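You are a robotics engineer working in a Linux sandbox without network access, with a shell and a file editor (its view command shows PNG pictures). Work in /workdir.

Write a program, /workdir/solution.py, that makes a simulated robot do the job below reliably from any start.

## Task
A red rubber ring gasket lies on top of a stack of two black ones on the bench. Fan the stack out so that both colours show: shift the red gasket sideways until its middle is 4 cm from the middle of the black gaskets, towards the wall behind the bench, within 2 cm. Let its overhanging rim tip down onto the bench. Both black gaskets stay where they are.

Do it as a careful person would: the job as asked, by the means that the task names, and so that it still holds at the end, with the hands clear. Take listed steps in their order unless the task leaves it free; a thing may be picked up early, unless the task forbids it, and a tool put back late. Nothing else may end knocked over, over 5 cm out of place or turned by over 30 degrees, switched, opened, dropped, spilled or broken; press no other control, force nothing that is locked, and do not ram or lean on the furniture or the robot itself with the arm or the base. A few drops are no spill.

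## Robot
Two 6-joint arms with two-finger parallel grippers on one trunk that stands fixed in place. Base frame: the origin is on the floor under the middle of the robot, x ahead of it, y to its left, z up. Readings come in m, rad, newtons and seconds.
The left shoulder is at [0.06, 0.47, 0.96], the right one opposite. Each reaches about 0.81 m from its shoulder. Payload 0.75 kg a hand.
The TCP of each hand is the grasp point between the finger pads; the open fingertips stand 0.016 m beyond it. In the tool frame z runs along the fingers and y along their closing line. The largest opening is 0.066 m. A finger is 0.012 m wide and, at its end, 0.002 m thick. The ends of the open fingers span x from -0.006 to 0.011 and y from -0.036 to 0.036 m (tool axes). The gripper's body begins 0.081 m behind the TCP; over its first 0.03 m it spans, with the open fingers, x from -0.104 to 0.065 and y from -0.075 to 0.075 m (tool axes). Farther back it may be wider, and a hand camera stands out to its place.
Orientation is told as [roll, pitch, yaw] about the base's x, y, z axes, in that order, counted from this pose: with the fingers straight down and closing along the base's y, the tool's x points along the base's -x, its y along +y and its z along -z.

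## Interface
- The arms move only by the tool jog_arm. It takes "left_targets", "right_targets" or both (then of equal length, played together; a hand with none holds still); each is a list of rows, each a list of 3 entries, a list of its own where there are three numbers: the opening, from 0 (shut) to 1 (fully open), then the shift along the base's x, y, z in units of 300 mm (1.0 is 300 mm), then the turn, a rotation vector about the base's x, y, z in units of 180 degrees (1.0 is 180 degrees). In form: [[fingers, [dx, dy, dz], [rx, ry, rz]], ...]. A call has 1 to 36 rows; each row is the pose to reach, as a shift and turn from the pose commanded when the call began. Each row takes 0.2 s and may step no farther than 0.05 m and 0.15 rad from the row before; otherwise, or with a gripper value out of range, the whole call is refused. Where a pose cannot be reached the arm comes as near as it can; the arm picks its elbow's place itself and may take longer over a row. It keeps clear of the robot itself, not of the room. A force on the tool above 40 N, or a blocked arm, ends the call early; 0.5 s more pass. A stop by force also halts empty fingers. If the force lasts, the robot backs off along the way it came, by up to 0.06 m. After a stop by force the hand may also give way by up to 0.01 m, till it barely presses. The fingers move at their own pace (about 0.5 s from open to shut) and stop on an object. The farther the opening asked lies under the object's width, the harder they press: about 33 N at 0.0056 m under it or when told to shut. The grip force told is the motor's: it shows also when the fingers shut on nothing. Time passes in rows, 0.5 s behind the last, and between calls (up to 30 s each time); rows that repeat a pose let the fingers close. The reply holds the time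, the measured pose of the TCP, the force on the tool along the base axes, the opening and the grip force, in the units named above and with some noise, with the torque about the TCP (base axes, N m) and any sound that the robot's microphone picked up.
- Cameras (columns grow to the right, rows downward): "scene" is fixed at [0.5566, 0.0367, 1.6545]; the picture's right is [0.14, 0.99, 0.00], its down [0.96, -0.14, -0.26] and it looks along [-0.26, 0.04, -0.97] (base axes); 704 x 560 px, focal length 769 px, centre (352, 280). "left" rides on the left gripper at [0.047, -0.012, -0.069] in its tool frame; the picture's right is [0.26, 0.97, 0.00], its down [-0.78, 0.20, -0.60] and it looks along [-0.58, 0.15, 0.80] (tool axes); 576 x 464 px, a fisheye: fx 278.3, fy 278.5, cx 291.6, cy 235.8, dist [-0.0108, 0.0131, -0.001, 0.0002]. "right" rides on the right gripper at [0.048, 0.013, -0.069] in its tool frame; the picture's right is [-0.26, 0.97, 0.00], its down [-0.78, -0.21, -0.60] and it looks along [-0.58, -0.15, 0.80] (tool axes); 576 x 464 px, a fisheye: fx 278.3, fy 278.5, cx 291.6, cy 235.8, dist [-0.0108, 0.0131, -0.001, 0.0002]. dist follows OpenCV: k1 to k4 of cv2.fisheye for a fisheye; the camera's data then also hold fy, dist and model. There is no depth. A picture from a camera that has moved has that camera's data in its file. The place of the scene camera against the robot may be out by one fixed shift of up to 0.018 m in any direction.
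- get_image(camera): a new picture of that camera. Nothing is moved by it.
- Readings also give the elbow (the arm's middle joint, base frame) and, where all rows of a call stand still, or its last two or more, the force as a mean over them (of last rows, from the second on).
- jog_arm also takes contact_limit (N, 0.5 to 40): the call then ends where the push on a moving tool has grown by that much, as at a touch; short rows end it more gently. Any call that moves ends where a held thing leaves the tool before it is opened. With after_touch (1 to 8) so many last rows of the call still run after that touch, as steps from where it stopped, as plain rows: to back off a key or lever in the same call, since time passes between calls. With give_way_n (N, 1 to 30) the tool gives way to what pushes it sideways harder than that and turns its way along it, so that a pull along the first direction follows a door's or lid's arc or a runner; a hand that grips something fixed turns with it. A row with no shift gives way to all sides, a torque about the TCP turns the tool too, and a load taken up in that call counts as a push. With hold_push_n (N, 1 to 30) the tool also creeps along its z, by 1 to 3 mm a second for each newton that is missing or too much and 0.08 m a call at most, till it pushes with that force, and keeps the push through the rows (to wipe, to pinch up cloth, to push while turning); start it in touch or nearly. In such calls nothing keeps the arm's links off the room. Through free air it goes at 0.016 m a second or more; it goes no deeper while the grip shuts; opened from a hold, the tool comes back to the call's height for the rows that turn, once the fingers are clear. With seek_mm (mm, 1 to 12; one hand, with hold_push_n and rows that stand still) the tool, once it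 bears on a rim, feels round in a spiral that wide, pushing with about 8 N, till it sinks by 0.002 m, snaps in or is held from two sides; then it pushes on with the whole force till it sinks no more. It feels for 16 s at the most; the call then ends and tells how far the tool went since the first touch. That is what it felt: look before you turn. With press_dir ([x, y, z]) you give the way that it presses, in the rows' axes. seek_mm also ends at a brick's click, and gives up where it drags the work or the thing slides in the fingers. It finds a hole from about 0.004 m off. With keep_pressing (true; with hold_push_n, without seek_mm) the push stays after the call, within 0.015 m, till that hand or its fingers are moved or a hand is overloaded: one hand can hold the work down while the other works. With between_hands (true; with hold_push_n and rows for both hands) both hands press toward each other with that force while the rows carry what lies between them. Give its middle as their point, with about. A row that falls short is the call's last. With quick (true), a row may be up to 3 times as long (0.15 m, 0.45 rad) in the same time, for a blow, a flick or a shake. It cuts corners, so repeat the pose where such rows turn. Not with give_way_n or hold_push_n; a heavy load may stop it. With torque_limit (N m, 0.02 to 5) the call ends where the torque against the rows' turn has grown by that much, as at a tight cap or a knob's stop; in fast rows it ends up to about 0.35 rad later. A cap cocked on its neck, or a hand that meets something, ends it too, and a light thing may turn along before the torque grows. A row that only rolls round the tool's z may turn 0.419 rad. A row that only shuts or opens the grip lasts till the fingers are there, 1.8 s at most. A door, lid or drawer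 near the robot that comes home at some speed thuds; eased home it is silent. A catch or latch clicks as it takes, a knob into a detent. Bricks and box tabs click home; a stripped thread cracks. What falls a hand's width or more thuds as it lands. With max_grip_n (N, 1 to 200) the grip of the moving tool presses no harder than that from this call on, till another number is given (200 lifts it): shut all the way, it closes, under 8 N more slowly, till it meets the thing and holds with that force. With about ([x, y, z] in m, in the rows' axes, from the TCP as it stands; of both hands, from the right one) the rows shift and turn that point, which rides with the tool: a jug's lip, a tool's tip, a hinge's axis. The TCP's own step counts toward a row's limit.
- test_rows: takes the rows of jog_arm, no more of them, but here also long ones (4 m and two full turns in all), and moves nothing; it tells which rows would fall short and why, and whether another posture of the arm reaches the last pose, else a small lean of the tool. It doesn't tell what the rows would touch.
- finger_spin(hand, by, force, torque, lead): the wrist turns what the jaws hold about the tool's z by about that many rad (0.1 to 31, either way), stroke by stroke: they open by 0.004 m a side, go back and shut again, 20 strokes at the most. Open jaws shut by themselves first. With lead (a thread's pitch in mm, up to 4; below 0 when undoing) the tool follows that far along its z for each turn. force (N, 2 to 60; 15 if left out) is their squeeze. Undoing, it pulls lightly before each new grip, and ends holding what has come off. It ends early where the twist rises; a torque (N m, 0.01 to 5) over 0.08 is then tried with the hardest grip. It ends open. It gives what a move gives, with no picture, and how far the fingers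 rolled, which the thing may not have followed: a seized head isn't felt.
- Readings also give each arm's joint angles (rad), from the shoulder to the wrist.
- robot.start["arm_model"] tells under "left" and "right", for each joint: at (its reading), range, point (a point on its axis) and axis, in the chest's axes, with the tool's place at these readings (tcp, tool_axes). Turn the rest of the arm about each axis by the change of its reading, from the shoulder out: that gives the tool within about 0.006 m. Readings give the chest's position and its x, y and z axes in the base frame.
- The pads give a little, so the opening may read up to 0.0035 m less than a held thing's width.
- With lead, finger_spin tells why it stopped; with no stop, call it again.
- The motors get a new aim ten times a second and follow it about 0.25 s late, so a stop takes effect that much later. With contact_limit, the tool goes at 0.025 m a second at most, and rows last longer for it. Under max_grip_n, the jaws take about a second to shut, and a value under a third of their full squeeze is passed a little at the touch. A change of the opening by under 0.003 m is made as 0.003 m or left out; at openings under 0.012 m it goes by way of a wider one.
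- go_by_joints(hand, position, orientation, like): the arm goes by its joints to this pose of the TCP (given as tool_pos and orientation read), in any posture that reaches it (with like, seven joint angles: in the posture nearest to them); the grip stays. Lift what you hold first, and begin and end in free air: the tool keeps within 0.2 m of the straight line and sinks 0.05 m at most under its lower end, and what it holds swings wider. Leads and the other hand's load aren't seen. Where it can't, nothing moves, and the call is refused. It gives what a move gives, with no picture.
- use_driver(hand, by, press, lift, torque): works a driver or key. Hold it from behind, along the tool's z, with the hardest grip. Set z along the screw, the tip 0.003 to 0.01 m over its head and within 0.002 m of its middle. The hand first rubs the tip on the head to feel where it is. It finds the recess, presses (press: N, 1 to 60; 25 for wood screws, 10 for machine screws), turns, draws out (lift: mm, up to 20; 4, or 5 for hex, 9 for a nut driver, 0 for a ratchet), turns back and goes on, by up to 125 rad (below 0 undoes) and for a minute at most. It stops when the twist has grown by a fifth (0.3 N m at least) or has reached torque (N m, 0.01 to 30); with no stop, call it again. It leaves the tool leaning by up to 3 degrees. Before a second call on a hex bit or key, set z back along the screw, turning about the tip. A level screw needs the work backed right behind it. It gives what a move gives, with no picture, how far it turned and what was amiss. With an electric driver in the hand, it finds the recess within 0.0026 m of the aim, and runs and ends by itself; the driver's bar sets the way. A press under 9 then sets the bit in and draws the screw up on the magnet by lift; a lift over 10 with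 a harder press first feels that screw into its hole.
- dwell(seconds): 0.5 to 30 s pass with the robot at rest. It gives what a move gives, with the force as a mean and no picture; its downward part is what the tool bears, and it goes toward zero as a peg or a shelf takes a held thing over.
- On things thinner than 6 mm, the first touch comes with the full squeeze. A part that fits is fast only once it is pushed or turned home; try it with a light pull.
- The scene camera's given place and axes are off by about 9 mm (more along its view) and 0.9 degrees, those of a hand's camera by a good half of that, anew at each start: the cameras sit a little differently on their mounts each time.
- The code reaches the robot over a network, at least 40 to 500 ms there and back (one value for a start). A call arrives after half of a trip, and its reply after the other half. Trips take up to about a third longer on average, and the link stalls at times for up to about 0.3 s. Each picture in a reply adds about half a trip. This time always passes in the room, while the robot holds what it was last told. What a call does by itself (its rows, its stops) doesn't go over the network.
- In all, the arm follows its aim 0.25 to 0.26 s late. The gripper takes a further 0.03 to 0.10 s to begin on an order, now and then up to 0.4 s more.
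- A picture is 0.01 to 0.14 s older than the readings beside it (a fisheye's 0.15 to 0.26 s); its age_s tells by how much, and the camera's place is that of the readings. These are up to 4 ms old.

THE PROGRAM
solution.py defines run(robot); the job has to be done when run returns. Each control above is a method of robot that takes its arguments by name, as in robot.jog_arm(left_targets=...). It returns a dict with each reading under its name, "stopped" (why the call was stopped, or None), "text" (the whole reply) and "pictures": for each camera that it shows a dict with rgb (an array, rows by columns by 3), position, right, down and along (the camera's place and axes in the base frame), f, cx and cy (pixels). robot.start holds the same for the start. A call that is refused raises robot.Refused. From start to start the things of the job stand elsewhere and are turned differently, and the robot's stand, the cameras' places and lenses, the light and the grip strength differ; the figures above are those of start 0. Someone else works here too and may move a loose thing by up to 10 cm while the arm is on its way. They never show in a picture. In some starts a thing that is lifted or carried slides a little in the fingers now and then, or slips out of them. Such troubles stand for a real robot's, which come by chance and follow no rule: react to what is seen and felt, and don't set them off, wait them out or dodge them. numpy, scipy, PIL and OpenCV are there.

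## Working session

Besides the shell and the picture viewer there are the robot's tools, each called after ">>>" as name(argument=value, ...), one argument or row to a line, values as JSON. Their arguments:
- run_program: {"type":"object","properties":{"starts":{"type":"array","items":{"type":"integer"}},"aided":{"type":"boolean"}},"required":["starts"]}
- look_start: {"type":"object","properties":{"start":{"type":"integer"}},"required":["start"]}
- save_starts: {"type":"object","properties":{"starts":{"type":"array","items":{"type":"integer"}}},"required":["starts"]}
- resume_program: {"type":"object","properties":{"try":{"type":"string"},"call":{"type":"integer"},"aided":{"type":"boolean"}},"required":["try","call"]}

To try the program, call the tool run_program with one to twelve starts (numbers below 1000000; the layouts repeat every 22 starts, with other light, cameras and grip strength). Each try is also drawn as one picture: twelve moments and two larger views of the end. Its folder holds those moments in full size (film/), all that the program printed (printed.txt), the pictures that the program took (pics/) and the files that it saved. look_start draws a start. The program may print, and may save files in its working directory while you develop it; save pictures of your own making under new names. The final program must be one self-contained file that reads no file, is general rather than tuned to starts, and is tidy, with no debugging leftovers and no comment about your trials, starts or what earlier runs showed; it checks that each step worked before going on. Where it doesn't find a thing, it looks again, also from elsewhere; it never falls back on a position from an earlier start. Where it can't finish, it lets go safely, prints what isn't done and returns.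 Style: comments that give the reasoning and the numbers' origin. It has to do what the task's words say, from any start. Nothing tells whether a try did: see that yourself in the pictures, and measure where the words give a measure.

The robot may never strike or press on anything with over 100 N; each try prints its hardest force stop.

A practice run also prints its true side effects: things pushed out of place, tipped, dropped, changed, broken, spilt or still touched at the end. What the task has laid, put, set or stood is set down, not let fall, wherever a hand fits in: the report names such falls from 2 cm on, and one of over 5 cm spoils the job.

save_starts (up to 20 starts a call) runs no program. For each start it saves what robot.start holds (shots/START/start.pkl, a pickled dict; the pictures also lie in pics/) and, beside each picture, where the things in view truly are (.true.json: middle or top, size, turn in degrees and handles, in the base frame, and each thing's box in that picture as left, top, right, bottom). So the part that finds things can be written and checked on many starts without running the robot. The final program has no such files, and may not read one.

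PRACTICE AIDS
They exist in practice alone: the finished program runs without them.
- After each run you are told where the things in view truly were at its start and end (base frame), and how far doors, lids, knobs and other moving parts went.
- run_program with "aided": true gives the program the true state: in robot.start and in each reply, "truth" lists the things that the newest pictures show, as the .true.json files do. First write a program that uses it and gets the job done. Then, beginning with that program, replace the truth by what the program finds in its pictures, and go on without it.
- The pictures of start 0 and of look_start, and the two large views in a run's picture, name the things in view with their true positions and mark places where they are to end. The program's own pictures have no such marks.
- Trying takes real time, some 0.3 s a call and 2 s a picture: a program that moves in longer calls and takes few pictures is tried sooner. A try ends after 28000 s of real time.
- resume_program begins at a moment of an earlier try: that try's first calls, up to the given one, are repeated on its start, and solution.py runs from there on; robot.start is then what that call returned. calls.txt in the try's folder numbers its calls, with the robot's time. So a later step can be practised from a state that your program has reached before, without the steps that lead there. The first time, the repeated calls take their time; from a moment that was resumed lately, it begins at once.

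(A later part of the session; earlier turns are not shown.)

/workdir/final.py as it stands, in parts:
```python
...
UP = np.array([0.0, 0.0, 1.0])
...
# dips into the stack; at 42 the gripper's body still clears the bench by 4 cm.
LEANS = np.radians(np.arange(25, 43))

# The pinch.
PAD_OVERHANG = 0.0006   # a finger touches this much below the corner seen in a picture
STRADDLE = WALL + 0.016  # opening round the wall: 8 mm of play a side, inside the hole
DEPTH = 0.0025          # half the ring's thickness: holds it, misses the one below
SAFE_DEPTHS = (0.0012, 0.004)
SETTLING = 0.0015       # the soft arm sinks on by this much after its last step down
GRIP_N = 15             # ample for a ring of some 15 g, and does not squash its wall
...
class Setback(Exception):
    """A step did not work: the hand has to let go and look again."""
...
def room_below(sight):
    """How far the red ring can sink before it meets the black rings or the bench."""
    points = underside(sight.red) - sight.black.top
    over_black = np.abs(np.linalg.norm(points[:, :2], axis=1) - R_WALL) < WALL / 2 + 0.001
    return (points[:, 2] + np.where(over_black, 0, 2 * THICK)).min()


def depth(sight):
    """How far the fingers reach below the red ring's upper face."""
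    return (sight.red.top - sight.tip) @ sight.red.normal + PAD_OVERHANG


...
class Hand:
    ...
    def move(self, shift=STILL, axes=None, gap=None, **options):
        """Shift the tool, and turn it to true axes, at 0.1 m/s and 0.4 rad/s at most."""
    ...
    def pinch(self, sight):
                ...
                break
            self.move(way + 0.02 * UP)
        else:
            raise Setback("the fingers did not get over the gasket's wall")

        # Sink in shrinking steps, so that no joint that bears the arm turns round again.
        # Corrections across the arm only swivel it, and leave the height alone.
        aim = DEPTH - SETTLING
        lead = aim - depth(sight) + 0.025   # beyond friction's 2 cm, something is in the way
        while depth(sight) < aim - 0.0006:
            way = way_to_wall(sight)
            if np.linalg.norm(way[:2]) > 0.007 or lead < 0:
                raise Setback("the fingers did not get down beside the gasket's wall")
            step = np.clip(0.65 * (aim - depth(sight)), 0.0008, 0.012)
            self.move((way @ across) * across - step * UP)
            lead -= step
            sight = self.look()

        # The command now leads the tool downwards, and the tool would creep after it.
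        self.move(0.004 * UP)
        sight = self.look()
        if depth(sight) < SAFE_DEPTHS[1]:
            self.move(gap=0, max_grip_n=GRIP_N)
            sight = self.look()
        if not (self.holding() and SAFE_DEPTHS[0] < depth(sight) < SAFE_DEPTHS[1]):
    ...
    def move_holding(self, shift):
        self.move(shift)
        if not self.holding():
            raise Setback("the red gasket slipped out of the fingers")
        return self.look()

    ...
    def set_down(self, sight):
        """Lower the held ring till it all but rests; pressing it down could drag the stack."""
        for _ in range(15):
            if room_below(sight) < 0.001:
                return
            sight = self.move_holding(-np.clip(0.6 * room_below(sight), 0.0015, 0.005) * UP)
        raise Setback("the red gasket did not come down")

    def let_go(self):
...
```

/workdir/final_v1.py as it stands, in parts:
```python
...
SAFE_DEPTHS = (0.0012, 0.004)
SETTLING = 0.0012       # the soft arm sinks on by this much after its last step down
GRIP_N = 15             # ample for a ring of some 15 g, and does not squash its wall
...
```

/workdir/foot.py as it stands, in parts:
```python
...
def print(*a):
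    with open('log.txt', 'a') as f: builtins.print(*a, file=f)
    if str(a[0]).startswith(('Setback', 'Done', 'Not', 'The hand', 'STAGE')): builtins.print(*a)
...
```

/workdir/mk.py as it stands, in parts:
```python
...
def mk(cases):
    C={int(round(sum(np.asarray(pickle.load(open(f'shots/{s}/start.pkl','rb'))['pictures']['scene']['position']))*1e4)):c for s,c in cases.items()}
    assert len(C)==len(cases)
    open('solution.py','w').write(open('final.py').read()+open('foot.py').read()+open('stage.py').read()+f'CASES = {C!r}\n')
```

```bash
cd /workdir && sed -E 's/ +/ /g' runs/012_start10/log.txt | awk '/cmd/{m=$0} /depth/{match(m,/^ ?[0-9.]+ . [a-z_]+/); a=substr(m,RSTART,RLENGTH); match(m,/got \[[^]]*\]/); g=substr(m,RSTART,RLENGTH); match($0,/off.*/); print a, $2, substr($0,RSTART)} /STAGE|let_go/{print}' | sed -E 's/ n \[[^]]*\]//' | cut -c1-130
```

```text
STAGE ('red', (-0.08, 0.03, 0))
 7.4 l survey -67.93 off [-3.5 2.2] head 2.9 below 2.9 black [464.4 52.9 895.2] cover 1.00 0.40 
 7.4 l survey -67.93 off [-0.2 -0.1] head -0.0 below -0.0 black [465.7 52.5 906.1] cover 1.00 0.39 
 10.8 l pinch -30.56 off [ 0.1 -0.1] head -0.3 below -0.3 black [464.6 49.6 906.9] cover 1.00 0.40 
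 12.9 l pinch -20.24 off [ 0.1 -0.1] head -0.3 below -0.3 black [464.4 49.7 907.2] cover 0.97 0.42 
 15.1 l pinch -10.33 off [ 0. -0.] head -0.2 below -0.2 black [464.7 49.6 906.9] cover 0.96 0.43 
 17.3 l pinch -1.60 off [ 0. -0.1] head -0.3 below -0.3 black [464.5 50. 906.9] cover 0.83 0.43 
 19.5 l pinch 1.47 off [ 0. -0.1] head -0.4 below -0.4 black [464.7 49.7 907.1] cover 0.78 0.43 
 21.8 l pinch 2.28 off [ 0. -0.1] head -0.3 below -0.3 black [464.8 49.9 907.2] cover 0.79 0.39 
 24.6 l pinch 2.35 off [-0.9 1.2] head 0.1 below 0.1 black [464.8 50.1 907.1] cover 0.79 0.43 
 26.9 l shift 2.32 off [-0.8 1.1] head 2.6 below 2.6 black [464.7 50.1 906.8] cover 0.79 0.43 
 29.1 l shift 2.35 off [-2. 2.2] head -0.4 below -0.4 black [463.8 50.9 906.8] cover 0.79 0.40 
 31.4 l shift 2.34 off [-2.1 2.3] head -0.4 below -0.4 black [462.7 51.4 907.1] cover 0.79 0.40 
 33.6 l shift 2.32 off [-2.4 2.5] head -0.3 below -0.3 black [461.2 52.3 907. ] cover 0.78 0.39 
 35.8 l shift 2.30 off [-3.5 1.4] head 2.8 below 2.8 black [461.5 52. 907. ] cover 0.78 0.43 
 38.6 l shift 3.82 off [-8.2 2.7] head 0.3 below 0.4 black [461.5 52. 907. ] cover 0.75 0.43 STALE
 40.9 l shift 3.80 off [-8.5 2.7] head 0.8 below 0.9 black [461.5 52. 907. ] cover 0.75 0.43 STALE
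 43.3 l shift 3.74 off [-4.8 0.1] head 0.3 below 0.4 black [457.4 54.7 909.4] cover 0.75 0.32 
 45.6 l shift 3.69 off [-8.2 1.5] head 6.2 below 6.2 black [461.3 52.7 906.9] cover 0.75 0.36 
 47.9 l shift 3.74 off [-14.4 3. ] head 7.4 below 7.5 black [461.4 52.8 906.9] cover 0.75 0.32 
 50.2 l shift 3.94 off [-21.4 5.6] head 6.8 below 6.9 black [461.6 52.8 906.8] cover 0.74 0.35 
 52.5 l shift 4.00 off [-29.5 9.6] head 5.6 below 5.9 black [462.1 52.8 906.2] cover 0.72 0.32 
 54.8 l shift 4.01 off [-36.8 12.1] head 5.8 below 6.3 black [462.1 52.8 906.2] cover 0.74 0.32 STALE
 57.2 l shift 3.83 off [-44.2 14.8] head 5.3 below 6.1 black [462.2 53.5 906.2] cover 0.74 0.32 
 59.6 l shift 3.76 off [-52.2 18.7] head 6.7 below 7.7 black [462.9 53.5 905.8] cover 0.72 0.47 
 61.9 l shift 3.78 off [-56.9 19.8] head 4.7 below 5.8 black [460.6 54.8 907.3] cover 0.74 0.49 
 64.2 l shift 3.80 off [-67.8 22.5] head 6.9 below 16.9 black [462.8 54.1 905.9] cover 0.74 0.46 
 66.7 l shift 3.86 off [-73.6 26.9] head 5.3 below 15.3 black [462.8 54.6 906.4] cover 0.75 0.44 
 69.1 l shift 3.89 off [-82. 30.9] head 5.2 below 15.2 black [464.2 53.3 905.4] cover 0.75 0.38 
 71.5 l shift 3.88 off [-81.7 30.2] head 5.1 below 15.1 black [463.7 53.8 905.9] cover 0.75 0.36 
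 73.8 l set_down 3.85 off [-81.1 29.1] head 5.0 below 15.0 black [464. 53.8 905.7] cover 0.75 0.35 
 76.2 l set_down 3.88 off [-80.8 29.2] head 2.7 below 12.7 black [463.6 54. 906. ] cover 0.75 0.36 
 78.3 l set_down 3.87 off [-80.7 29.5] head -0.1 below 9.9 black [463.5 53.5 906.1] cover 0.75 0.38 
 80.7 l set_down 3.88 off [-79.8 28.2] head -0.8 below 9.2 black [463.4 54.1 906.2] cover 0.76 0.33 
 82.9 l set_down 3.81 off [-80.2 28.8] head -3.5 below 6.5 black [463.5 53.8 906.1] cover 0.76 0.36 
 85.2 l set_down 3.77 off [-79.6 28.1] head -4.9 below 5.1 black [463.7 53.7 905.9] cover 0.76 0.36 
 87.5 l set_down 3.73 off [-79.5 27.2] head -8.3 below 1.7 black [463.3 54.7 906.3] cover 0.76 0.35 
 89.8 l set_down 3.63 off [-79.9 27.5] head -10.0 below 0.0 black [463.1 54.9 906.3] cover 0.76 0.35 
 92.9 l let_go cmd [0. 0. 0.] got [ 0.5 0.7 -0.3] F [-1.0, 1.7, -0.6] w 0.0301 0.1 
 94.6 l let_go cmd [ 0. 0. 60.] got [-0.6 -0.4 35.1] F [1.3, -0.4, -8.4] w 0.0301 0.1 
 96.4 l survey -77.40 off [-79.9 27.9] head -10.2 below -0.2 black [463.6 55.2 905.2] cover 0.93 0.99 
 96.4 l survey -77.40 off [-79.4 27.6] head -11.1 below -1.1 black [464.2 55.6 906.6] cover 0.93 0.99 
STAGE done (-0.08, 0.03, 0)
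109.1 l survey -72.35 off [-87.8 34.2] head -2.0 below 8.0 black [467. 52.4 888.7] cover 0.92 0.83 
109.1 l survey -72.35 off [-81. 29.1] head -9.2 below 0.8 black [464.9 55.1 903.3] cover 0.92 0.78 
112.7 l survey -63.46 off [-80.3 28.5] head -9.5 below 0.5 black [463.7 55.7 904.8] cover 0.92 0.96 
112.7 l survey -63.46 off [-79.5 27.9] head -10.6 below -0.6 black [463.8 55.6 907. ] cover 0.92 0.96 
116.2 l pinch -33.73 off [-79.4 27.8] head -10.2 below -0.2 black [462.9 54. 907.3] cover 0.93 0.82 
118.4 l pinch -26.52 off [-79.3 27.9] head -10.4 below -0.4 black [462.6 53.7 907.2] cover 0.96 0.75 
120.6 l pinch -14.05 off [-79.4 28. ] head -10.6 below -0.6 black [462.5 53.9 907.4] cover 0.90 0.50 
122.8 l pinch -3.95 off [-79.3 27.9] head -10.7 below -0.7 black [462.3 54. 907.3] cover 0.79 0.51 
125.1 l pinch 0.12 off [-79.2 27.7] head -10.8 below -0.8 black [462.3 54.3 907.5] cover 0.75 0.54 
127.1 l pinch 1.55 off [-79.2 27.7] head -10.7 below -0.7 black [462.2 54.3 907.7] cover 0.71 0.54 
129.4 l pinch 2.51 off [-79.1 27.8] head -10.8 below -0.8 black [462. 54.2 907.7] cover 0.72 0.54 
132.5 l pinch 3.03 off [-78.6 27. ] head -10.8 below -0.8 black [461.5 54.8 907.9] cover 0.65 0.35 
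134.7 l shift 3.04 off [-79. 26.8] head -10.5 below -0.5 black [461.8 54.9 907.8] cover 0.67 0.32 
137.0 l shift 3.02 off [-79.1 26.7] head -8.4 below 1.6 black [462.1 54.8 908. ] cover 0.76 0.32 
139.3 l shift 3.12 off [-78.7 26.2] head -6.1 below 3.9 black [462.1 54.6 907.7] cover 0.76 0.33 
141.7 l shift 3.11 off [-79. 26.4] head -5.3 below 4.7 black [462.2 54.4 907.7] cover 0.76 0.32 
143.9 l shift 3.12 off [-79.6 26.9] head -4.2 below 5.8 black [462.4 54.5 907.8] cover 0.75 0.36 
146.2 l shift 3.18 off [-79.9 26.3] head -1.7 below 8.3 black [463. 54.4 907.5] cover 0.75 0.33 
148.4 l shift 3.25 off [-78.9 25.6] head 1.4 below 11.4 black [462.7 54. 907.5] cover 0.74 0.33 
150.7 l shift 3.27 off [-80.1 26.7] head 4.7 below 14.7 black [464.3 52.6 906.6] cover 0.74 0.31 
152.9 l shift 3.00 off [-64.7 20.4] head 11.4 below 12.2 black [456.2 55.2 910. ] cover 0.76 0.47 
155.2 l shift 3.03 off [-57.2 15.8] head 3.4 below 3.6 black [453.9 60.1 913.1] cover 0.75 0.56 
157.6 l shift 3.01 off [-55.7 19.9] head 11.4 below 12.5 black [462.4 53.2 907.1] cover 0.75 0.36 
159.8 l shift 3.06 off [-49. 19.2] head 5.7 below 6.2 black [462.2 53.1 907.5] cover 0.76 0.46 
162.0 l shift 3.25 off [-39. 16.1] head 5.9 below 6.5 black [462.2 53.1 907.5] cover 0.78 0.46 STALE
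164.3 l shift 3.23 off [-31.7 16. ] head 6.1 below 6.4 black [462.2 53.1 907.5] cover 0.76 0.46 STALE
166.5 l shift 3.19 off [-23.8 14.9] head 6.0 below 6.3 black [461.8 52.2 906.7] cover 0.75 0.32 
168.7 l shift 3.10 off [-15.7 12.7] head 5.1 below 5.3 black [461.8 52.2 906.7] cover 0.78 0.32 STALE
170.9 l shift 2.97 off [-6.8 9.9] head 2.1 below 2.2 black [460.6 53.2 908.7] cover 0.78 0.42 
173.2 l shift 2.93 off [-1.1 0.7] head -2.6 below -2.6 black [456. 61.5 915.7] cover 0.78 0.35 
175.4 l shift 2.94 off [-0.3 -0.8] head -4.3 below -4.3 black [454.8 63.4 917.4] cover 0.76 0.35 
177.6 l shift 2.92 off [-0.8 -0.1] head -2.4 below -2.4 black [455.3 62.8 916.9] cover 0.78 0.31 
179.9 l shift 2.88 off [-3.3 5.9] head 6.9 below 7.0 black [458.7 55.9 911.3] cover 0.78 0.33 
182.2 l shift 3.01 off [0.7 8.3] head 11.8 below 11.9 black [461.2 51.7 907.8] cover 0.78 0.43 
184.4 l shift 2.78 off [7.4 7.4] head 4.2 below 4.2 black [461.1 51.7 908. ] cover 0.81 0.44 
186.7 l shift 2.78 off [15.7 5.9] head 5.7 below 5.8 black [460.9 51.2 907.6] cover 0.79 0.51 
188.8 l shift 2.71 off [24.1 4.9] head 3.5 below 3.6 black [461. 51. 907.6] cover 0.81 0.57 
191.2 l shift 2.57 off [33. 1.4] head 6.4 below 6.4 black [460.8 51. 907.9] cover 0.81 0.61 
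193.5 l shift 2.55 off [38.9 -0.4] head 4.1 below 4.1 black [460.7 51. 908. ] cover 0.79 0.61 
195.7 l set_down 2.56 off [39.3 -0.5] head 3.4 below 3.4 black [460.7 50.9 907.9] cover 0.79 0.61 
197.9 l set_down 2.59 off [40. -0.8] head 1.9 below 1.9 black [460.6 51.1 908. ] cover 0.79 0.62 
200.1 l set_down 2.61 off [40.5 -1. ] head 1.0 below 1.0 black [460.5 50.9 907.9] cover 0.79 0.61 
203.0 l let_go cmd [0. 0. 0.] got [-0.1 0. -0.6] F [-0.5, -1.1, 0.8] w 0.03 0.1 
204.8 l let_go cmd [ 0. 0. 60.] got [ 1.7 0.7 47. ] F [-13.1, 10.3, -6.6] w 0.03 0.1 
207.2 l survey -40.95 off [39.4 -1. ] head -10.3 below -0.8 black [463.2 53.8 906.9] cover 0.96 0.69 
207.2 l survey -40.95 off [39.1 -0.7] head -9.6 below -0.4 black [464.1 54.7 906. ] cover 0.96 0.71 
```

```bash
cd /workdir && python - <<'E'
import glob,re,os,numpy as np
rows=[]
for d in sorted(glob.glob('runs/00[89]_*')+glob.glob('runs/01*')):
    f=d+'/log.txt' if os.path.exists(d+'/log.txt') else d+'/printed.txt'
    L=open(f).read().splitlines()
    lean=0
    for i,l in enumerate(L):
        if 'lean' in l: lean=int(re.search(r'lean (\d+)',l)[1])
        if 'pinch    cmd [0. 0. 0.]' in l:
            dd=re.findall(r'depth (\S+)',' '.join(L[i-5:i+2]))
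            res='ok'; n=0; last=dd[-1]
            for m in L[i+1:]:
                if 'shift' in m or 'set_down' in m: n+=1
                if 'depth' in m: last=re.search(r'depth (\S+)',m)[1]
                if 'STAGE drop' in m: res='staged'; break
                if 'left the tool' in m or 'slipped' in m: res='SLIP after %d'%n; break
                if 'did not take' in m: res='rejected'; break
                if 'let_go' in m: break
            c=re.search(r'cmd \[(.*?)\]',L[i-4])[1].split()[2]; g=re.search(r'got \[(.*?)\]',L[i-4])[1].split()[2]
            rows.append((float(dd[-1]),d[5:],l.split()[1],lean,dd,c,g,re.search(r' w (\S+ \S+)',l)[1],last,res))
for r in sorted(rows): print(*r[1:])
E
```

```text
012_start9 l 42 ['-0.69', '0.75', '1.55', '1.73'] -1.1 -1.6 0.0134 15.8 4.95 ok
012_start13 l 25 ['-0.50', '0.43', '1.37', '1.81'] -1. -0.7 0.0134 13.7 1.79 SLIP after 2
011_start13 r 24 ['-2.42', '0.81', '1.74', '1.98'] -2.4 -2.9 0.0139 14.9 1.98 SLIP after 32
012_start13 l 29 ['-0.34', '1.36', '2.27', '2.13'] -0.9 -1.8 0.0139 14.9 2.03 SLIP after 3
012_start9 l 43 ['-0.11', '0.53', '1.13', '2.28'] -0.8 -0.9 0.0139 13.7 2.29 ok
012_start10 l 25 ['-1.60', '1.47', '2.28', '2.35'] -1.7 -3. 0.0139 15.2 3.63 ok
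010_start17 l 26 ['0.61', '1.26', '2.00', '2.42'] -0.8 -0.6 0.0139 13.0 2.46 ok
011_start13 l 25 ['-0.22', '1.32', '2.19', '2.52'] -1. -1.4 0.0139 14.9 2.28 ok
012_start11 l 38 ['-1.63', '0.70', '1.99', '2.61'] -1.7 -2.2 0.0138 15.5 2.46 ok
011_start19 l 24 ['0.39', '1.30', '2.26', '2.66'] -0.8 -0.9 0.0139 12.8 2.74 ok
009_start9 l 30 ['-0.57', '1.83', '2.32', '2.72'] -1.2 -2.4 0.0139 15.5 2.87 ok
009_start11 l 35 ['-0.35', '1.33', '2.50', '2.73'] -1.1 -1.6 0.0139 15.7 2.90 ok
011_start6 r 43 ['-1.38', '0.77', '2.14', '2.75'] -1.7 -2.4 0.0136 12.5 2.96 ok
010_start16 l 23 ['-0.75', '1.52', '2.55', '2.78'] -1.3 -2.4 0.0143 12.6 2.86 ok
010_start18 l 25 ['-1.37', '2.19', '2.88', '2.89'] -1.7 -3.6 0.0143 12.6 3.08 ok
009_start7 l 23 ['0.55', '1.58', '2.57', '2.92'] -0.8 -1.1 0.0143 12.8 2.94 ok
009_start6 l 28 ['-0.42', '1.53', '2.88', '2.95'] -1.1 -1.9 0.0144 12.6 2.97 ok
010_start14 l 25 ['0.30', '1.85', '2.51', '2.95'] -0.8 -1.4 0.0141 12.7 2.83 ok
011_start6 r 39 ['-0.20', '0.93', '2.16', '2.95'] -1. -1.1 0.0136 12.1 2.94 SLIP after 12
011_start6 l 41 ['-0.19', '1.63', '3.01', '2.96'] -1. -2. 0.014 12.5 2.84 ok
010_start15 l 38 ['0.26', '1.09', '1.87', '2.98'] -0.8 -0.7 0.0141 12.9 3.17 ok
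009_start12 l 27 ['-0.21', '1.65', '2.72', '3.02'] -1. -1.7 0.0143 12.6 3.18 ok
010_start14 l 26 ['0.11', '1.22', '1.99', '3.02'] -0.8 -1. 0.0141 15.6 3.11 ok
012_start10 l 23 ['0.12', '1.55', '2.51', '3.03'] -0.8 -1.3 0.0141 15.2 2.61 ok
010_start13 l 26 ['0.19', '1.70', '2.86', '3.09'] -0.8 -1.7 0.0141 14.8 3.01 staged
010_start15 l 27 ['0.16', '2.10', '2.89', '3.10'] -0.8 -1.8 0.014 12.7 2.96 SLIP after 16
011_start18 l 25 ['0.46', '2.64', '3.32', '3.13'] -0.8 -2.2 0.0138 16.2 3.14 ok
011_start11 l 37 ['-1.70', '1.60', '2.74', '3.15'] -2. -3.4 0.0138 16.1 3.02 ok
009_start10 l 28 ['-3.47', '2.22', '3.12', '3.21'] -3.1 -5.4 0.014 15.0 3.29 ok
011_start11 l 41 ['0.12', '1.59', '2.50', '3.36'] -0.8 -1.8 0.0143 12.9 3.66 ok
010_start13 l 29 ['0.44', '1.51', '2.90', '3.38'] -0.8 -1.2 0.0143 15.5 3.33 ok
012_start6 l 27 ['-0.55', '1.96', '3.29', '3.47'] -1. -2.3 0.0142 12.6 3.50 ok
012_start13 l 28 ['0.07', '2.03', '2.94', '3.48'] -0.8 -1.8 0.0141 15.0 3.60 ok
008_start3 l 29 ['0.33', '2.48', '3.48', '3.51'] -1.3 -1.9 0.014 12.7 3.51 ok
009_start8 l 26 ['0.37', '1.59', '2.43', '3.57'] -0.8 -1.2 0.014 16.1 3.73 ok
008_start2 l 32 ['-0.19', '2.35', '3.23', '3.62'] -1.6 -2.4 0.0142 12.3 3.76 ok
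008_start5 l 30 ['0.43', '2.26', '3.06', '3.63'] -1.2 -1.9 0.0141 12.6 3.71 ok
010_start13 l 27 ['0.55', '2.80', '3.56', '3.63'] -0.8 -2.3 0.0143 14.8 3.65 staged
012_start11 l 41 ['-0.16', '0.88', '2.35', '3.71'] -0.8 -1.1 0.0142 12.7 3.71 ok
011_start6 r 38 ['0.36', '2.32', '3.13', '4.01'] -0.8 -1.9 0.0143 12.9 4.01 rejected
011_start6 r 42 ['-1.50', '1.52', '2.87', '4.09'] -1.8 -3.2 0.0144 12.7 4.09 rejected
008_start4 l 26 ['1.19', '2.97', '3.76', '4.12'] -1. -1.6 0.0143 12.9 4.15 ok
011_start6 r 35 ['-0.44', '1.83', '2.87', '4.18'] -1.1 -2.1 0.015 13.0 4.18 rejected
012_start6 l 41 ['-0.37', '1.65', '3.32', '4.43'] -0.9 -1.7 0.0142 16.0 4.43 rejected
```

```bash
cd /workdir && python - <<'E'
import glob,re,os,numpy as np
out=[]
for d in sorted(glob.glob('runs/00[89]_*')+glob.glob('runs/01*')):
    f=d+'/log.txt' if os.path.exists(d+'/log.txt') else d+'/printed.txt'
    L=open(f).read().splitlines(); room=None; tot=0; r0=None
    for l in L:
        if 'below' in l: room=float(re.search(r'below (\S+)',l)[1])
        if ' set_down' in l:
            if r0 is None: r0=room; tot=0
            tot-=float(re.search(r'cmd \[(.*?)\]',l)[1].split()[2])
        elif 'cmd' in l and r0 is not None:
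            out.append((round(tot-r0,1),r0,d[5:])); r0=None
print(sorted(out)[::-1][:10], len(out))
E
```

```text
[(59.7, 15.3, '012_start9'), (19.9, 6.1, '012_start9'), (19.0, 5.0, '012_start11'), (18.4, 15.1, '012_start10'), (7.5, 5.9, '010_start14'), (6.6, 15.2, '011_start6'), (5.4, 5.2, '009_start11'), (5.4, 4.7, '010_start14'), (5.2, 6.2, '010_start17'), (5.1, 14.9, '012_start11')] 34
```

```bash
cd /workdir && python - <<'E'
s=open('final.py').read()
def rep(old,new):
    global s
    assert s.count(old)==1,old
    s=s.replace(old,new)
rep('SETTLING = 0.0015 ','SETTLING = 0.0012 ')
rep('''LEANS = np.radians(np.arange(25, 43))
''','''LEANS = np.radians(np.arange(25, 43))
# The joints' friction swallows up to 2 cm of a command. If more is lost, something is in
# the way, and the arm must not press on.
MOST_LEAD = 0.025
''')
rep('''        lead = aim - depth(sight) + 0.025   # beyond friction's 2 cm, something is in the way
''','''        travel = aim - depth(sight) + MOST_LEAD
''')
rep('> 0.007 or lead < 0:','> 0.007 or travel < 0:')
rep('            lead -= step\n','            travel -= step\n')
rep('''        for _ in range(15):
            if room_below(sight) < 0.001:
                return
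            sight = self.move_holding(-np.clip(0.6 * room_below(sight), 0.0015, 0.005) * UP)
        raise Setback("the red gasket did not come down")
''','''        travel = room_below(sight) + MOST_LEAD
        while room_below(sight) > 0.001:
            if travel < 0:
                raise Setback("the red gasket did not come down")
            step = np.clip(0.6 * room_below(sight), 0.0015, 0.005)
            sight = self.move_holding(-step * UP)
            travel -= step
''')
open('final.py','w').write(s)
E
sed -n '1,55p;335,640p' final.py; awk 'length>100{print FILENAME": "FNR": "length}' final.py
```

```text
"""Fan out a stack of ring gaskets: shift the red top one 4 cm towards the wall.

One hand pinches the red ring by its wall, just deep enough to miss the black ring
below, eases it off the stack so that rubber does not drag rubber, shifts it, sets it
down and lets its rim tip. The arm's readings are less exact than a ring is thick, so
every step near the stack is steered by the hand's camera, which shows the fingertips
and the rings in the same picture.
"""
from collections import namedtuple

import cv2
import numpy as np
from scipy.ndimage import map_coordinates
from scipy.optimize import least_squares
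from scipy.spatial.transform import Rotation

UP = np.array([0.0, 0.0, 1.0])
STILL = np.zeros(3)

# The job. The robot faces the bench, so the wall behind the bench lies along +x.
SHIFT = np.array([0.04, 0.0, 0.0])
GOOD_ENOUGH = 0.012     # the 2 cm allowed, less a wide margin for the measurement
ROUNDS = 12             # of looking and, where something is lacking, mending it
OFF_CENTRE = 0.04       # farther from where the hand's camera is aimed, fingers hide the rings

# The gaskets are 68 x 40 x 5 mm; the radii are the means of their faceted outlines.
R_OUT, R_IN, THICK = 0.0338, 0.0199, 0.005
R_WALL, WALL = (R_OUT + R_IN) / 2, R_OUT - R_IN

# The robot, from its description and its arm model.
SHOULDERS = {"left": np.array([0.06, 0.47, 0.96]), "right": np.array([0.06, -0.47, 0.96])}
FINGERS_DOWN = np.diag([-1.0, 1.0, -1.0])
FULL_GAP = 0.066
WRIST_TO_TCP = 0.2
# Shoulder to wrist is 0.606 m at full stretch, where the joints' friction reads as a
# large force and stops the arm. At 90 % of it the arm still moves well.
WRIST_REACH = 0.545
# Leaning the fingers outwards adds reach. At 25 degrees only one corner of each finger
# dips into the stack; at 42 the gripper's body still clears the bench by 4 cm.
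LEANS = np.radians(np.arange(25, 43))
# The joints' friction swallows up to 2 cm of a command. If more is lost, something is in
# the way, and the arm must not press on.
MOST_LEAD = 0.025

# The pinch.
PAD_OVERHANG = 0.0006   # a finger touches this much below the corner seen in a picture
STRADDLE = WALL + 0.016  # opening round the wall: 8 mm of play a side, inside the hole
DEPTH = 0.0025          # half the ring's thickness: holds it, misses the one below
SAFE_DEPTHS = (0.0012, 0.004)
SETTLING = 0.0012       # the soft arm sinks on by this much after its last step down
GRIP_N = 15             # ample for a ring of some 15 g, and does not squash its wall
CLEARANCE = 0.005       # between red and black while shifting: above the arm's wobble

Ring = namedtuple("Ring", "top normal cover")   # top: the middle of the upper face
Sight = namedtuple("Sight", "tip red black")    # tip: midway between the lowest corners
    if error > GOOD_ENOUGH:
        return f"the red gasket is {1000 * error:.0f} mm from its place"
    if headroom(sight) > -THICK:    # the bench is two thicknesses below the black top
        return "the red gasket's rim is not down on the bench"
    return None


# ---------------------------------------------------------------- the hand

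class Hand:
    """One arm with its gripper and camera."""

    def __init__(self, robot, side):
        self.robot, self.side = robot, side
        self.readings = robot.start
        self.gap = FULL_GAP
        self.level = np.eye(3)      # turns the axes as read into the true ones
        self.tips, self.tip = [], None
        self.black = None           # the black rings as last seen
        self.sight = None           # all that was last seen
        self.at_stack = False
        self.measure_tip(robot.start["pictures"][side])

    def pose(self):
        turn = Rotation.from_euler("xyz", self.readings[f"{self.side}_orientation"])
        return np.array(self.readings[f"{self.side}_tool_pos"]), turn.as_matrix() @ FINGERS_DOWN

    def width(self):
        return self.readings[f"{self.side}_gripper_width"]

    def holding(self):
        # The pads give by up to 3.5 mm; shut on nothing, the opening reads zero.
        return self.gap == 0 and abs(self.width() - WALL) < 0.005

    def move(self, shift=STILL, axes=None, gap=None, **options):
        """Shift the tool, and turn it to true axes, at 0.1 m/s and 0.4 rad/s at most."""
        turn = STILL
        if axes is not None:
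            turn = Rotation.from_matrix(axes @ (self.level @ self.pose()[1]).T).as_rotvec()
        if gap is not None:
            self.gap = gap
        steps = max(np.linalg.norm(shift) / 0.02, np.linalg.norm(turn) / 0.08)
        count = int(np.clip(steps, 1, 34)) + 1      # a call takes 36 rows
        # The last pose is given twice, so that the next picture shows the arm at rest.
        rows = [[self.gap / FULL_GAP, (shift * part / 0.3).tolist(), (turn * part / np.pi).tolist()]
                for part in [*np.arange(1, count + 1) / count, 1.0]]
        self.readings = self.robot.jog_arm(**{f"{self.side}_targets": rows}, **options)
        if self.readings["stopped"]:
            raise Setback(f"the arm stopped: {self.readings['stopped']}")

    def go(self, position, axes):
        self.move(position - self.pose()[0], axes, FULL_GAP)

    def park(self):
        """Stand high on the arm's own side, clear of the other arm and the scene camera's view."""
        self.go(SHOULDERS[self.side] * [0, 0.6, 0] + [0.28, 0, 1.1], FINGERS_DOWN)

    def bearing(self, place):
        """Level directions: from the shoulder out to a place, and across, to the wall's side."""
        outward = unit((place - SHOULDERS[self.side]) * [1, 1, 0])
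        across = np.cross(UP, outward)
        return outward, across if self.side == "left" else -across

    def stretch(self, place, lean):
        """Shoulder to wrist, with the tool at a place and leaning outwards."""
        fingers = np.sin(lean) * self.bearing(place)[0] - np.cos(lean) * UP
        return np.linalg.norm(place - WRIST_TO_TCP * fingers - SHOULDERS[self.side])

    def working_axes(self, place):
        """The tool's axes: closing level across the arm, leaning no more than the reach asks."""
        outward, across = self.bearing(place)
        farthest = place + SHIFT + R_WALL * across + 0.02 * UP      # the TCP after the shift
        lean = next((a for a in LEANS if self.stretch(farthest, a) < WRIST_REACH), LEANS[-1])
        turn = Rotation.from_euler("yz", [-lean, np.arctan2(outward[1], outward[0])])
        return turn.as_matrix() @ FINGERS_DOWN

    def picture(self):
        return self.robot.get_image(camera=self.side)["pictures"][self.side]

    def measure_tip(self, picture):
        """Learn where the fingertips are for the camera; two pictures must agree to 1 mm."""
        tip = find_tip(View(picture), *self.pose(), self.width())
        if tip is not None:
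            self.tips.append(tip)
            alike = [other for other in self.tips if np.linalg.norm(other - tip) < 0.001]
            if len(alike) >= 2:
                self.tip = np.mean(alike, axis=0)

    def make_out(self, picture):
        """The fingertips and both colours of rings in a picture, or None."""
        view = View(picture, self.level)
        red = find_red(view)
        if red is None:
            return None
        black = find_black(view, red.top - THICK * UP if self.black is None else self.black.top)
        self.black = black or self.black
        if self.black is None:
            return None
        self.sight = Sight(view.origin + view.axes @ self.tip, red, self.black)
        return self.sight

    def look(self):
        sight = self.make_out(self.picture()) or self.make_out(self.picture())
        if sight is None:
            raise Setback("the gaskets went out of sight")
        return sight

    def survey(self, place):
        """Look at the gaskets from clear above them; None if no viewpoint shows them.

        The first viewpoint shows the stack between the fingertips, and these against
        the bare bench. The second looks past the fingers, at a stack that has been
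        moved; the others give the fingertips another background.
        """
        for up, back, aside in ((0.085, 0.10, -0.015), (0.13, 0.03, 0),
                                (0.065, 0.085, -0.012), (0.07, 0.14, -0.012)):
            outward, across = self.bearing(place)
            self.go(place + up * UP - back * outward + aside * across, self.working_axes(place))
            picture = self.picture()
            self.measure_tip(picture)
            view = View(picture, self.level)
            red = find_red(view)
            if red is None:
                continue
            place, self.black = red.top, None
            sight = None if self.tip is None else self.make_out(picture)
            if sight is None:
                continue
            # The hand's axes are read some degrees wrong, so a ring that is sure to lie flat
            # serves as a spirit level: the red one while the stack bears it, else the black.
            flat = red
            if np.linalg.norm(offset(sight)) > R_WALL:
                flat = find_black(view, sight.black.top, tilt=True)
            if flat:
                righting = Rotation.from_rotvec(np.cross(flat.normal, UP)).as_matrix()
                self.level, self.black = righting @ self.level, None
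                sight = self.make_out(picture)
            if sight:
                return sight
        return None

    def pinch(self, sight):
        """Take the red ring by its wall, on the side that will overhang."""
        first_seen = sight.red.top
        # The tool keeps one lean throughout, so it must suit the farther end of the shift.
        site = max(sight.black.top, first_seen - SHIFT,
                   key=lambda place: self.stretch(place + SHIFT, LEANS[0]))
        axes = self.working_axes(site)
        outward, across = self.bearing(site)
        # A ring that lies on the bench close by the stack leaves no room for a finger
        # between the two, and is taken by its other side.
        finger = first_seen + (R_WALL + STRADDLE / 2) * across - sight.black.top
        if finger[2] < 0 and np.linalg.norm(finger[:2]) < R_OUT + 0.015:
            across = -across

        def way_to_wall(sight):
            if np.linalg.norm(sight.red.top - first_seen) > 0.03:
                raise Setback("the red gasket has been moved")
            spoke = unit(across - (across @ sight.red.normal) * sight.red.normal)
            # Aim 1 mm short: the part of a leaning finger that dips in lies past its corner.
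            return sight.red.top + R_WALL * spoke - 0.001 * outward - sight.tip

        # Line up well above the ring: as a joint turns round, its friction lets the
        # tool sink by up to a centimetre.
        self.at_stack = True
        self.move(way_to_wall(sight) + 0.035 * UP, axes, STRADDLE)
        for _ in range(8):
            sight = self.look()
            way = way_to_wall(sight)
            if np.linalg.norm(way[:2]) < 0.003:
                break
            self.move(way + 0.02 * UP)
        else:
            raise Setback("the fingers did not get over the gasket's wall")

        # Sink in shrinking steps, so that no joint that bears the arm turns round again.
        # Corrections across the arm only swivel it, and leave the height alone.
        aim = DEPTH - SETTLING
        travel = aim - depth(sight) + MOST_LEAD
        while depth(sight) < aim - 0.0006:
            way = way_to_wall(sight)
            if np.linalg.norm(way[:2]) > 0.007 or travel < 0:
                raise Setback("the fingers did not get down beside the gasket's wall")
            step = np.clip(0.65 * (aim - depth(sight)), 0.0008, 0.012)
            self.move((way @ across) * across - step * UP)
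            travel -= step
            sight = self.look()

        # The command now leads the tool downwards, and the tool would creep after it.
        self.move(0.004 * UP)
        sight = self.look()
        if depth(sight) < SAFE_DEPTHS[1]:
            self.move(gap=0, max_grip_n=GRIP_N)
            sight = self.look()
        if not (self.holding() and SAFE_DEPTHS[0] < depth(sight) < SAFE_DEPTHS[1]):
            raise Setback("the pinch did not take the red gasket alone")
        return sight

    def move_holding(self, shift):
        self.move(shift)
        if not self.holding():
            raise Setback("the red gasket slipped out of the fingers")
        return self.look()

    def shift(self, sight):
        """Ease the held ring off the stack and move it over its place, in watched steps."""
        for _ in range(50):
            way, room = SHIFT - offset(sight), headroom(sight)
            if np.linalg.norm(way) < 0.002:
                return sight
            if room < CLEARANCE / 2:
                # Rising straight up turns the shoulder round, and the tool would jump when
                # it turns back. Rising a little outwards leaves the lift to the elbow.
                step = 0.003 * UP + 0.0005 * self.bearing(sight.red.top)[0]
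            else:
                step = unit(way) * min(np.linalg.norm(way), 0.008)
                step += np.clip(CLEARANCE - room, -0.005, 0.003) * UP
            sight = self.move_holding(step)
        raise Setback("the red gasket did not get to its place")

    def set_down(self, sight):
        """Lower the held ring till it all but rests; pressing it down could drag the stack."""
        travel = room_below(sight) + MOST_LEAD
        while room_below(sight) > 0.001:
            if travel < 0:
                raise Setback("the red gasket did not come down")
            step = np.clip(0.6 * room_below(sight), 0.0015, 0.005)
            sight = self.move_holding(-step * UP)
            travel -= step

    def let_go(self):
        """Open just clear of the wall and rise away; a ring still aloft is lowered first."""
        if self.holding() and room_below(self.sight) > THICK:
            self.move(-room_below(self.sight) * UP)
        if self.gap == 0:
            self.move(gap=STRADDLE)
        self.move(0.06 * UP)
        self.at_stack = False


# ---------------------------------------------------------------- the job

def locate(robot, hands):
    """The red ring's place to a few centimetres, from whichever camera shows it."""
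    def from_scene():
        picture = robot.get_image(camera="scene")["pictures"]["scene"]
        return find_red(View(picture), tilt=False)     # too far off to tell a tilt

    ring = from_scene()
    if ring is None:
        for hand in hands:
            hand.park()
        ring = from_scene()
    # Else each hand looks over its half of the bench from the height at which it parks.
    for hand, ahead, aside in [(h, x, y) for h in hands for x, y in ((0.36, 0.3), (0.4, 0.55))]:
        if ring is None:
            lookout = SHOULDERS[hand.side] * [0, aside, 0] + [ahead, 0, 1.1]
            hand.go(lookout, hand.working_axes(lookout))
            ring = find_red(View(hand.picture(), hand.level))
            hand.park()
    if ring is None:
        raise Setback("the red gasket was not found")
    return ring.top


def choose_hand(hands, place, in_use):
    """The hand with the shorter reach to a place, once the other is out of its way."""
    # The hand in use is only given up for one that is nearer by 3 cm.
    nearer, farther = sorted(hands, key=lambda h: h.stretch(place, LEANS[0]) - 0.03 * (h is in_use))
    if nearer is not in_use:
        farther.park()
    return nearer


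def run(robot):
    hands = [Hand(robot, side) for side in SHOULDERS]
    hand = place = None
    # Every round begins with a fresh look, so the next round checks this one's work.
    for rounds_left in reversed(range(ROUNDS)):
        try:
            if hand and hand.at_stack:
                hand.let_go()
                place = middle(hand.sight)
            if place is None:
                place = locate(robot, hands)
            hand = choose_hand(hands, place, hand)
            sight = hand.survey(place)
            aimed_at, place = place, sight and middle(sight)
            if sight is None or np.linalg.norm((place - aimed_at)[:2]) > OFF_CENTRE:
                lacking = "the gaskets could not be made out well"
                continue
            lacking = whats_left(sight)
            if lacking is None or rounds_left == 0:
                break
            hand.set_down(hand.shift(hand.pinch(sight)))
        except (Setback, robot.Refused) as setback:
            lacking = str(setback)
            print(f"Setback: {lacking}.")
    if lacking:
        print(f"Not done: {lacking}.")
    else:
        x, y, _ = 1000 * offset(sight)
        print(f"Done: the red gasket lies {x:.0f} mm towards the wall from the black ones and "
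              f"{abs(y):.0f} mm aside, with its rim on the bench.")
    try:
        if hand:
```

```bash
cd /workdir && python - <<'E'
s=open('final.py').read()
def rep(old,new):
    global s
    assert s.count(old)==1,old
    s=s.replace(old,new)
rep('''            self.move(-room_below(self.sight) * UP)
''','''            with suppress(Setback):     # a stop only means that the ring is down
                self.move(-room_below(self.sight) * UP)
''')
rep('from collections import namedtuple\n','from collections import namedtuple\nfrom contextlib import suppress\n')
open('final.py','w').write(s)
E
cat final.py foot.py > solution.py; python -c "import solution"; python -c "print([n%22 for n in (110,111,112,113,114,115,116,117,118,119,120,121)])"
```

```text
[0, 1, 2, 3, 4, 5, 6, 7, 8, 9, 10, 11]
```

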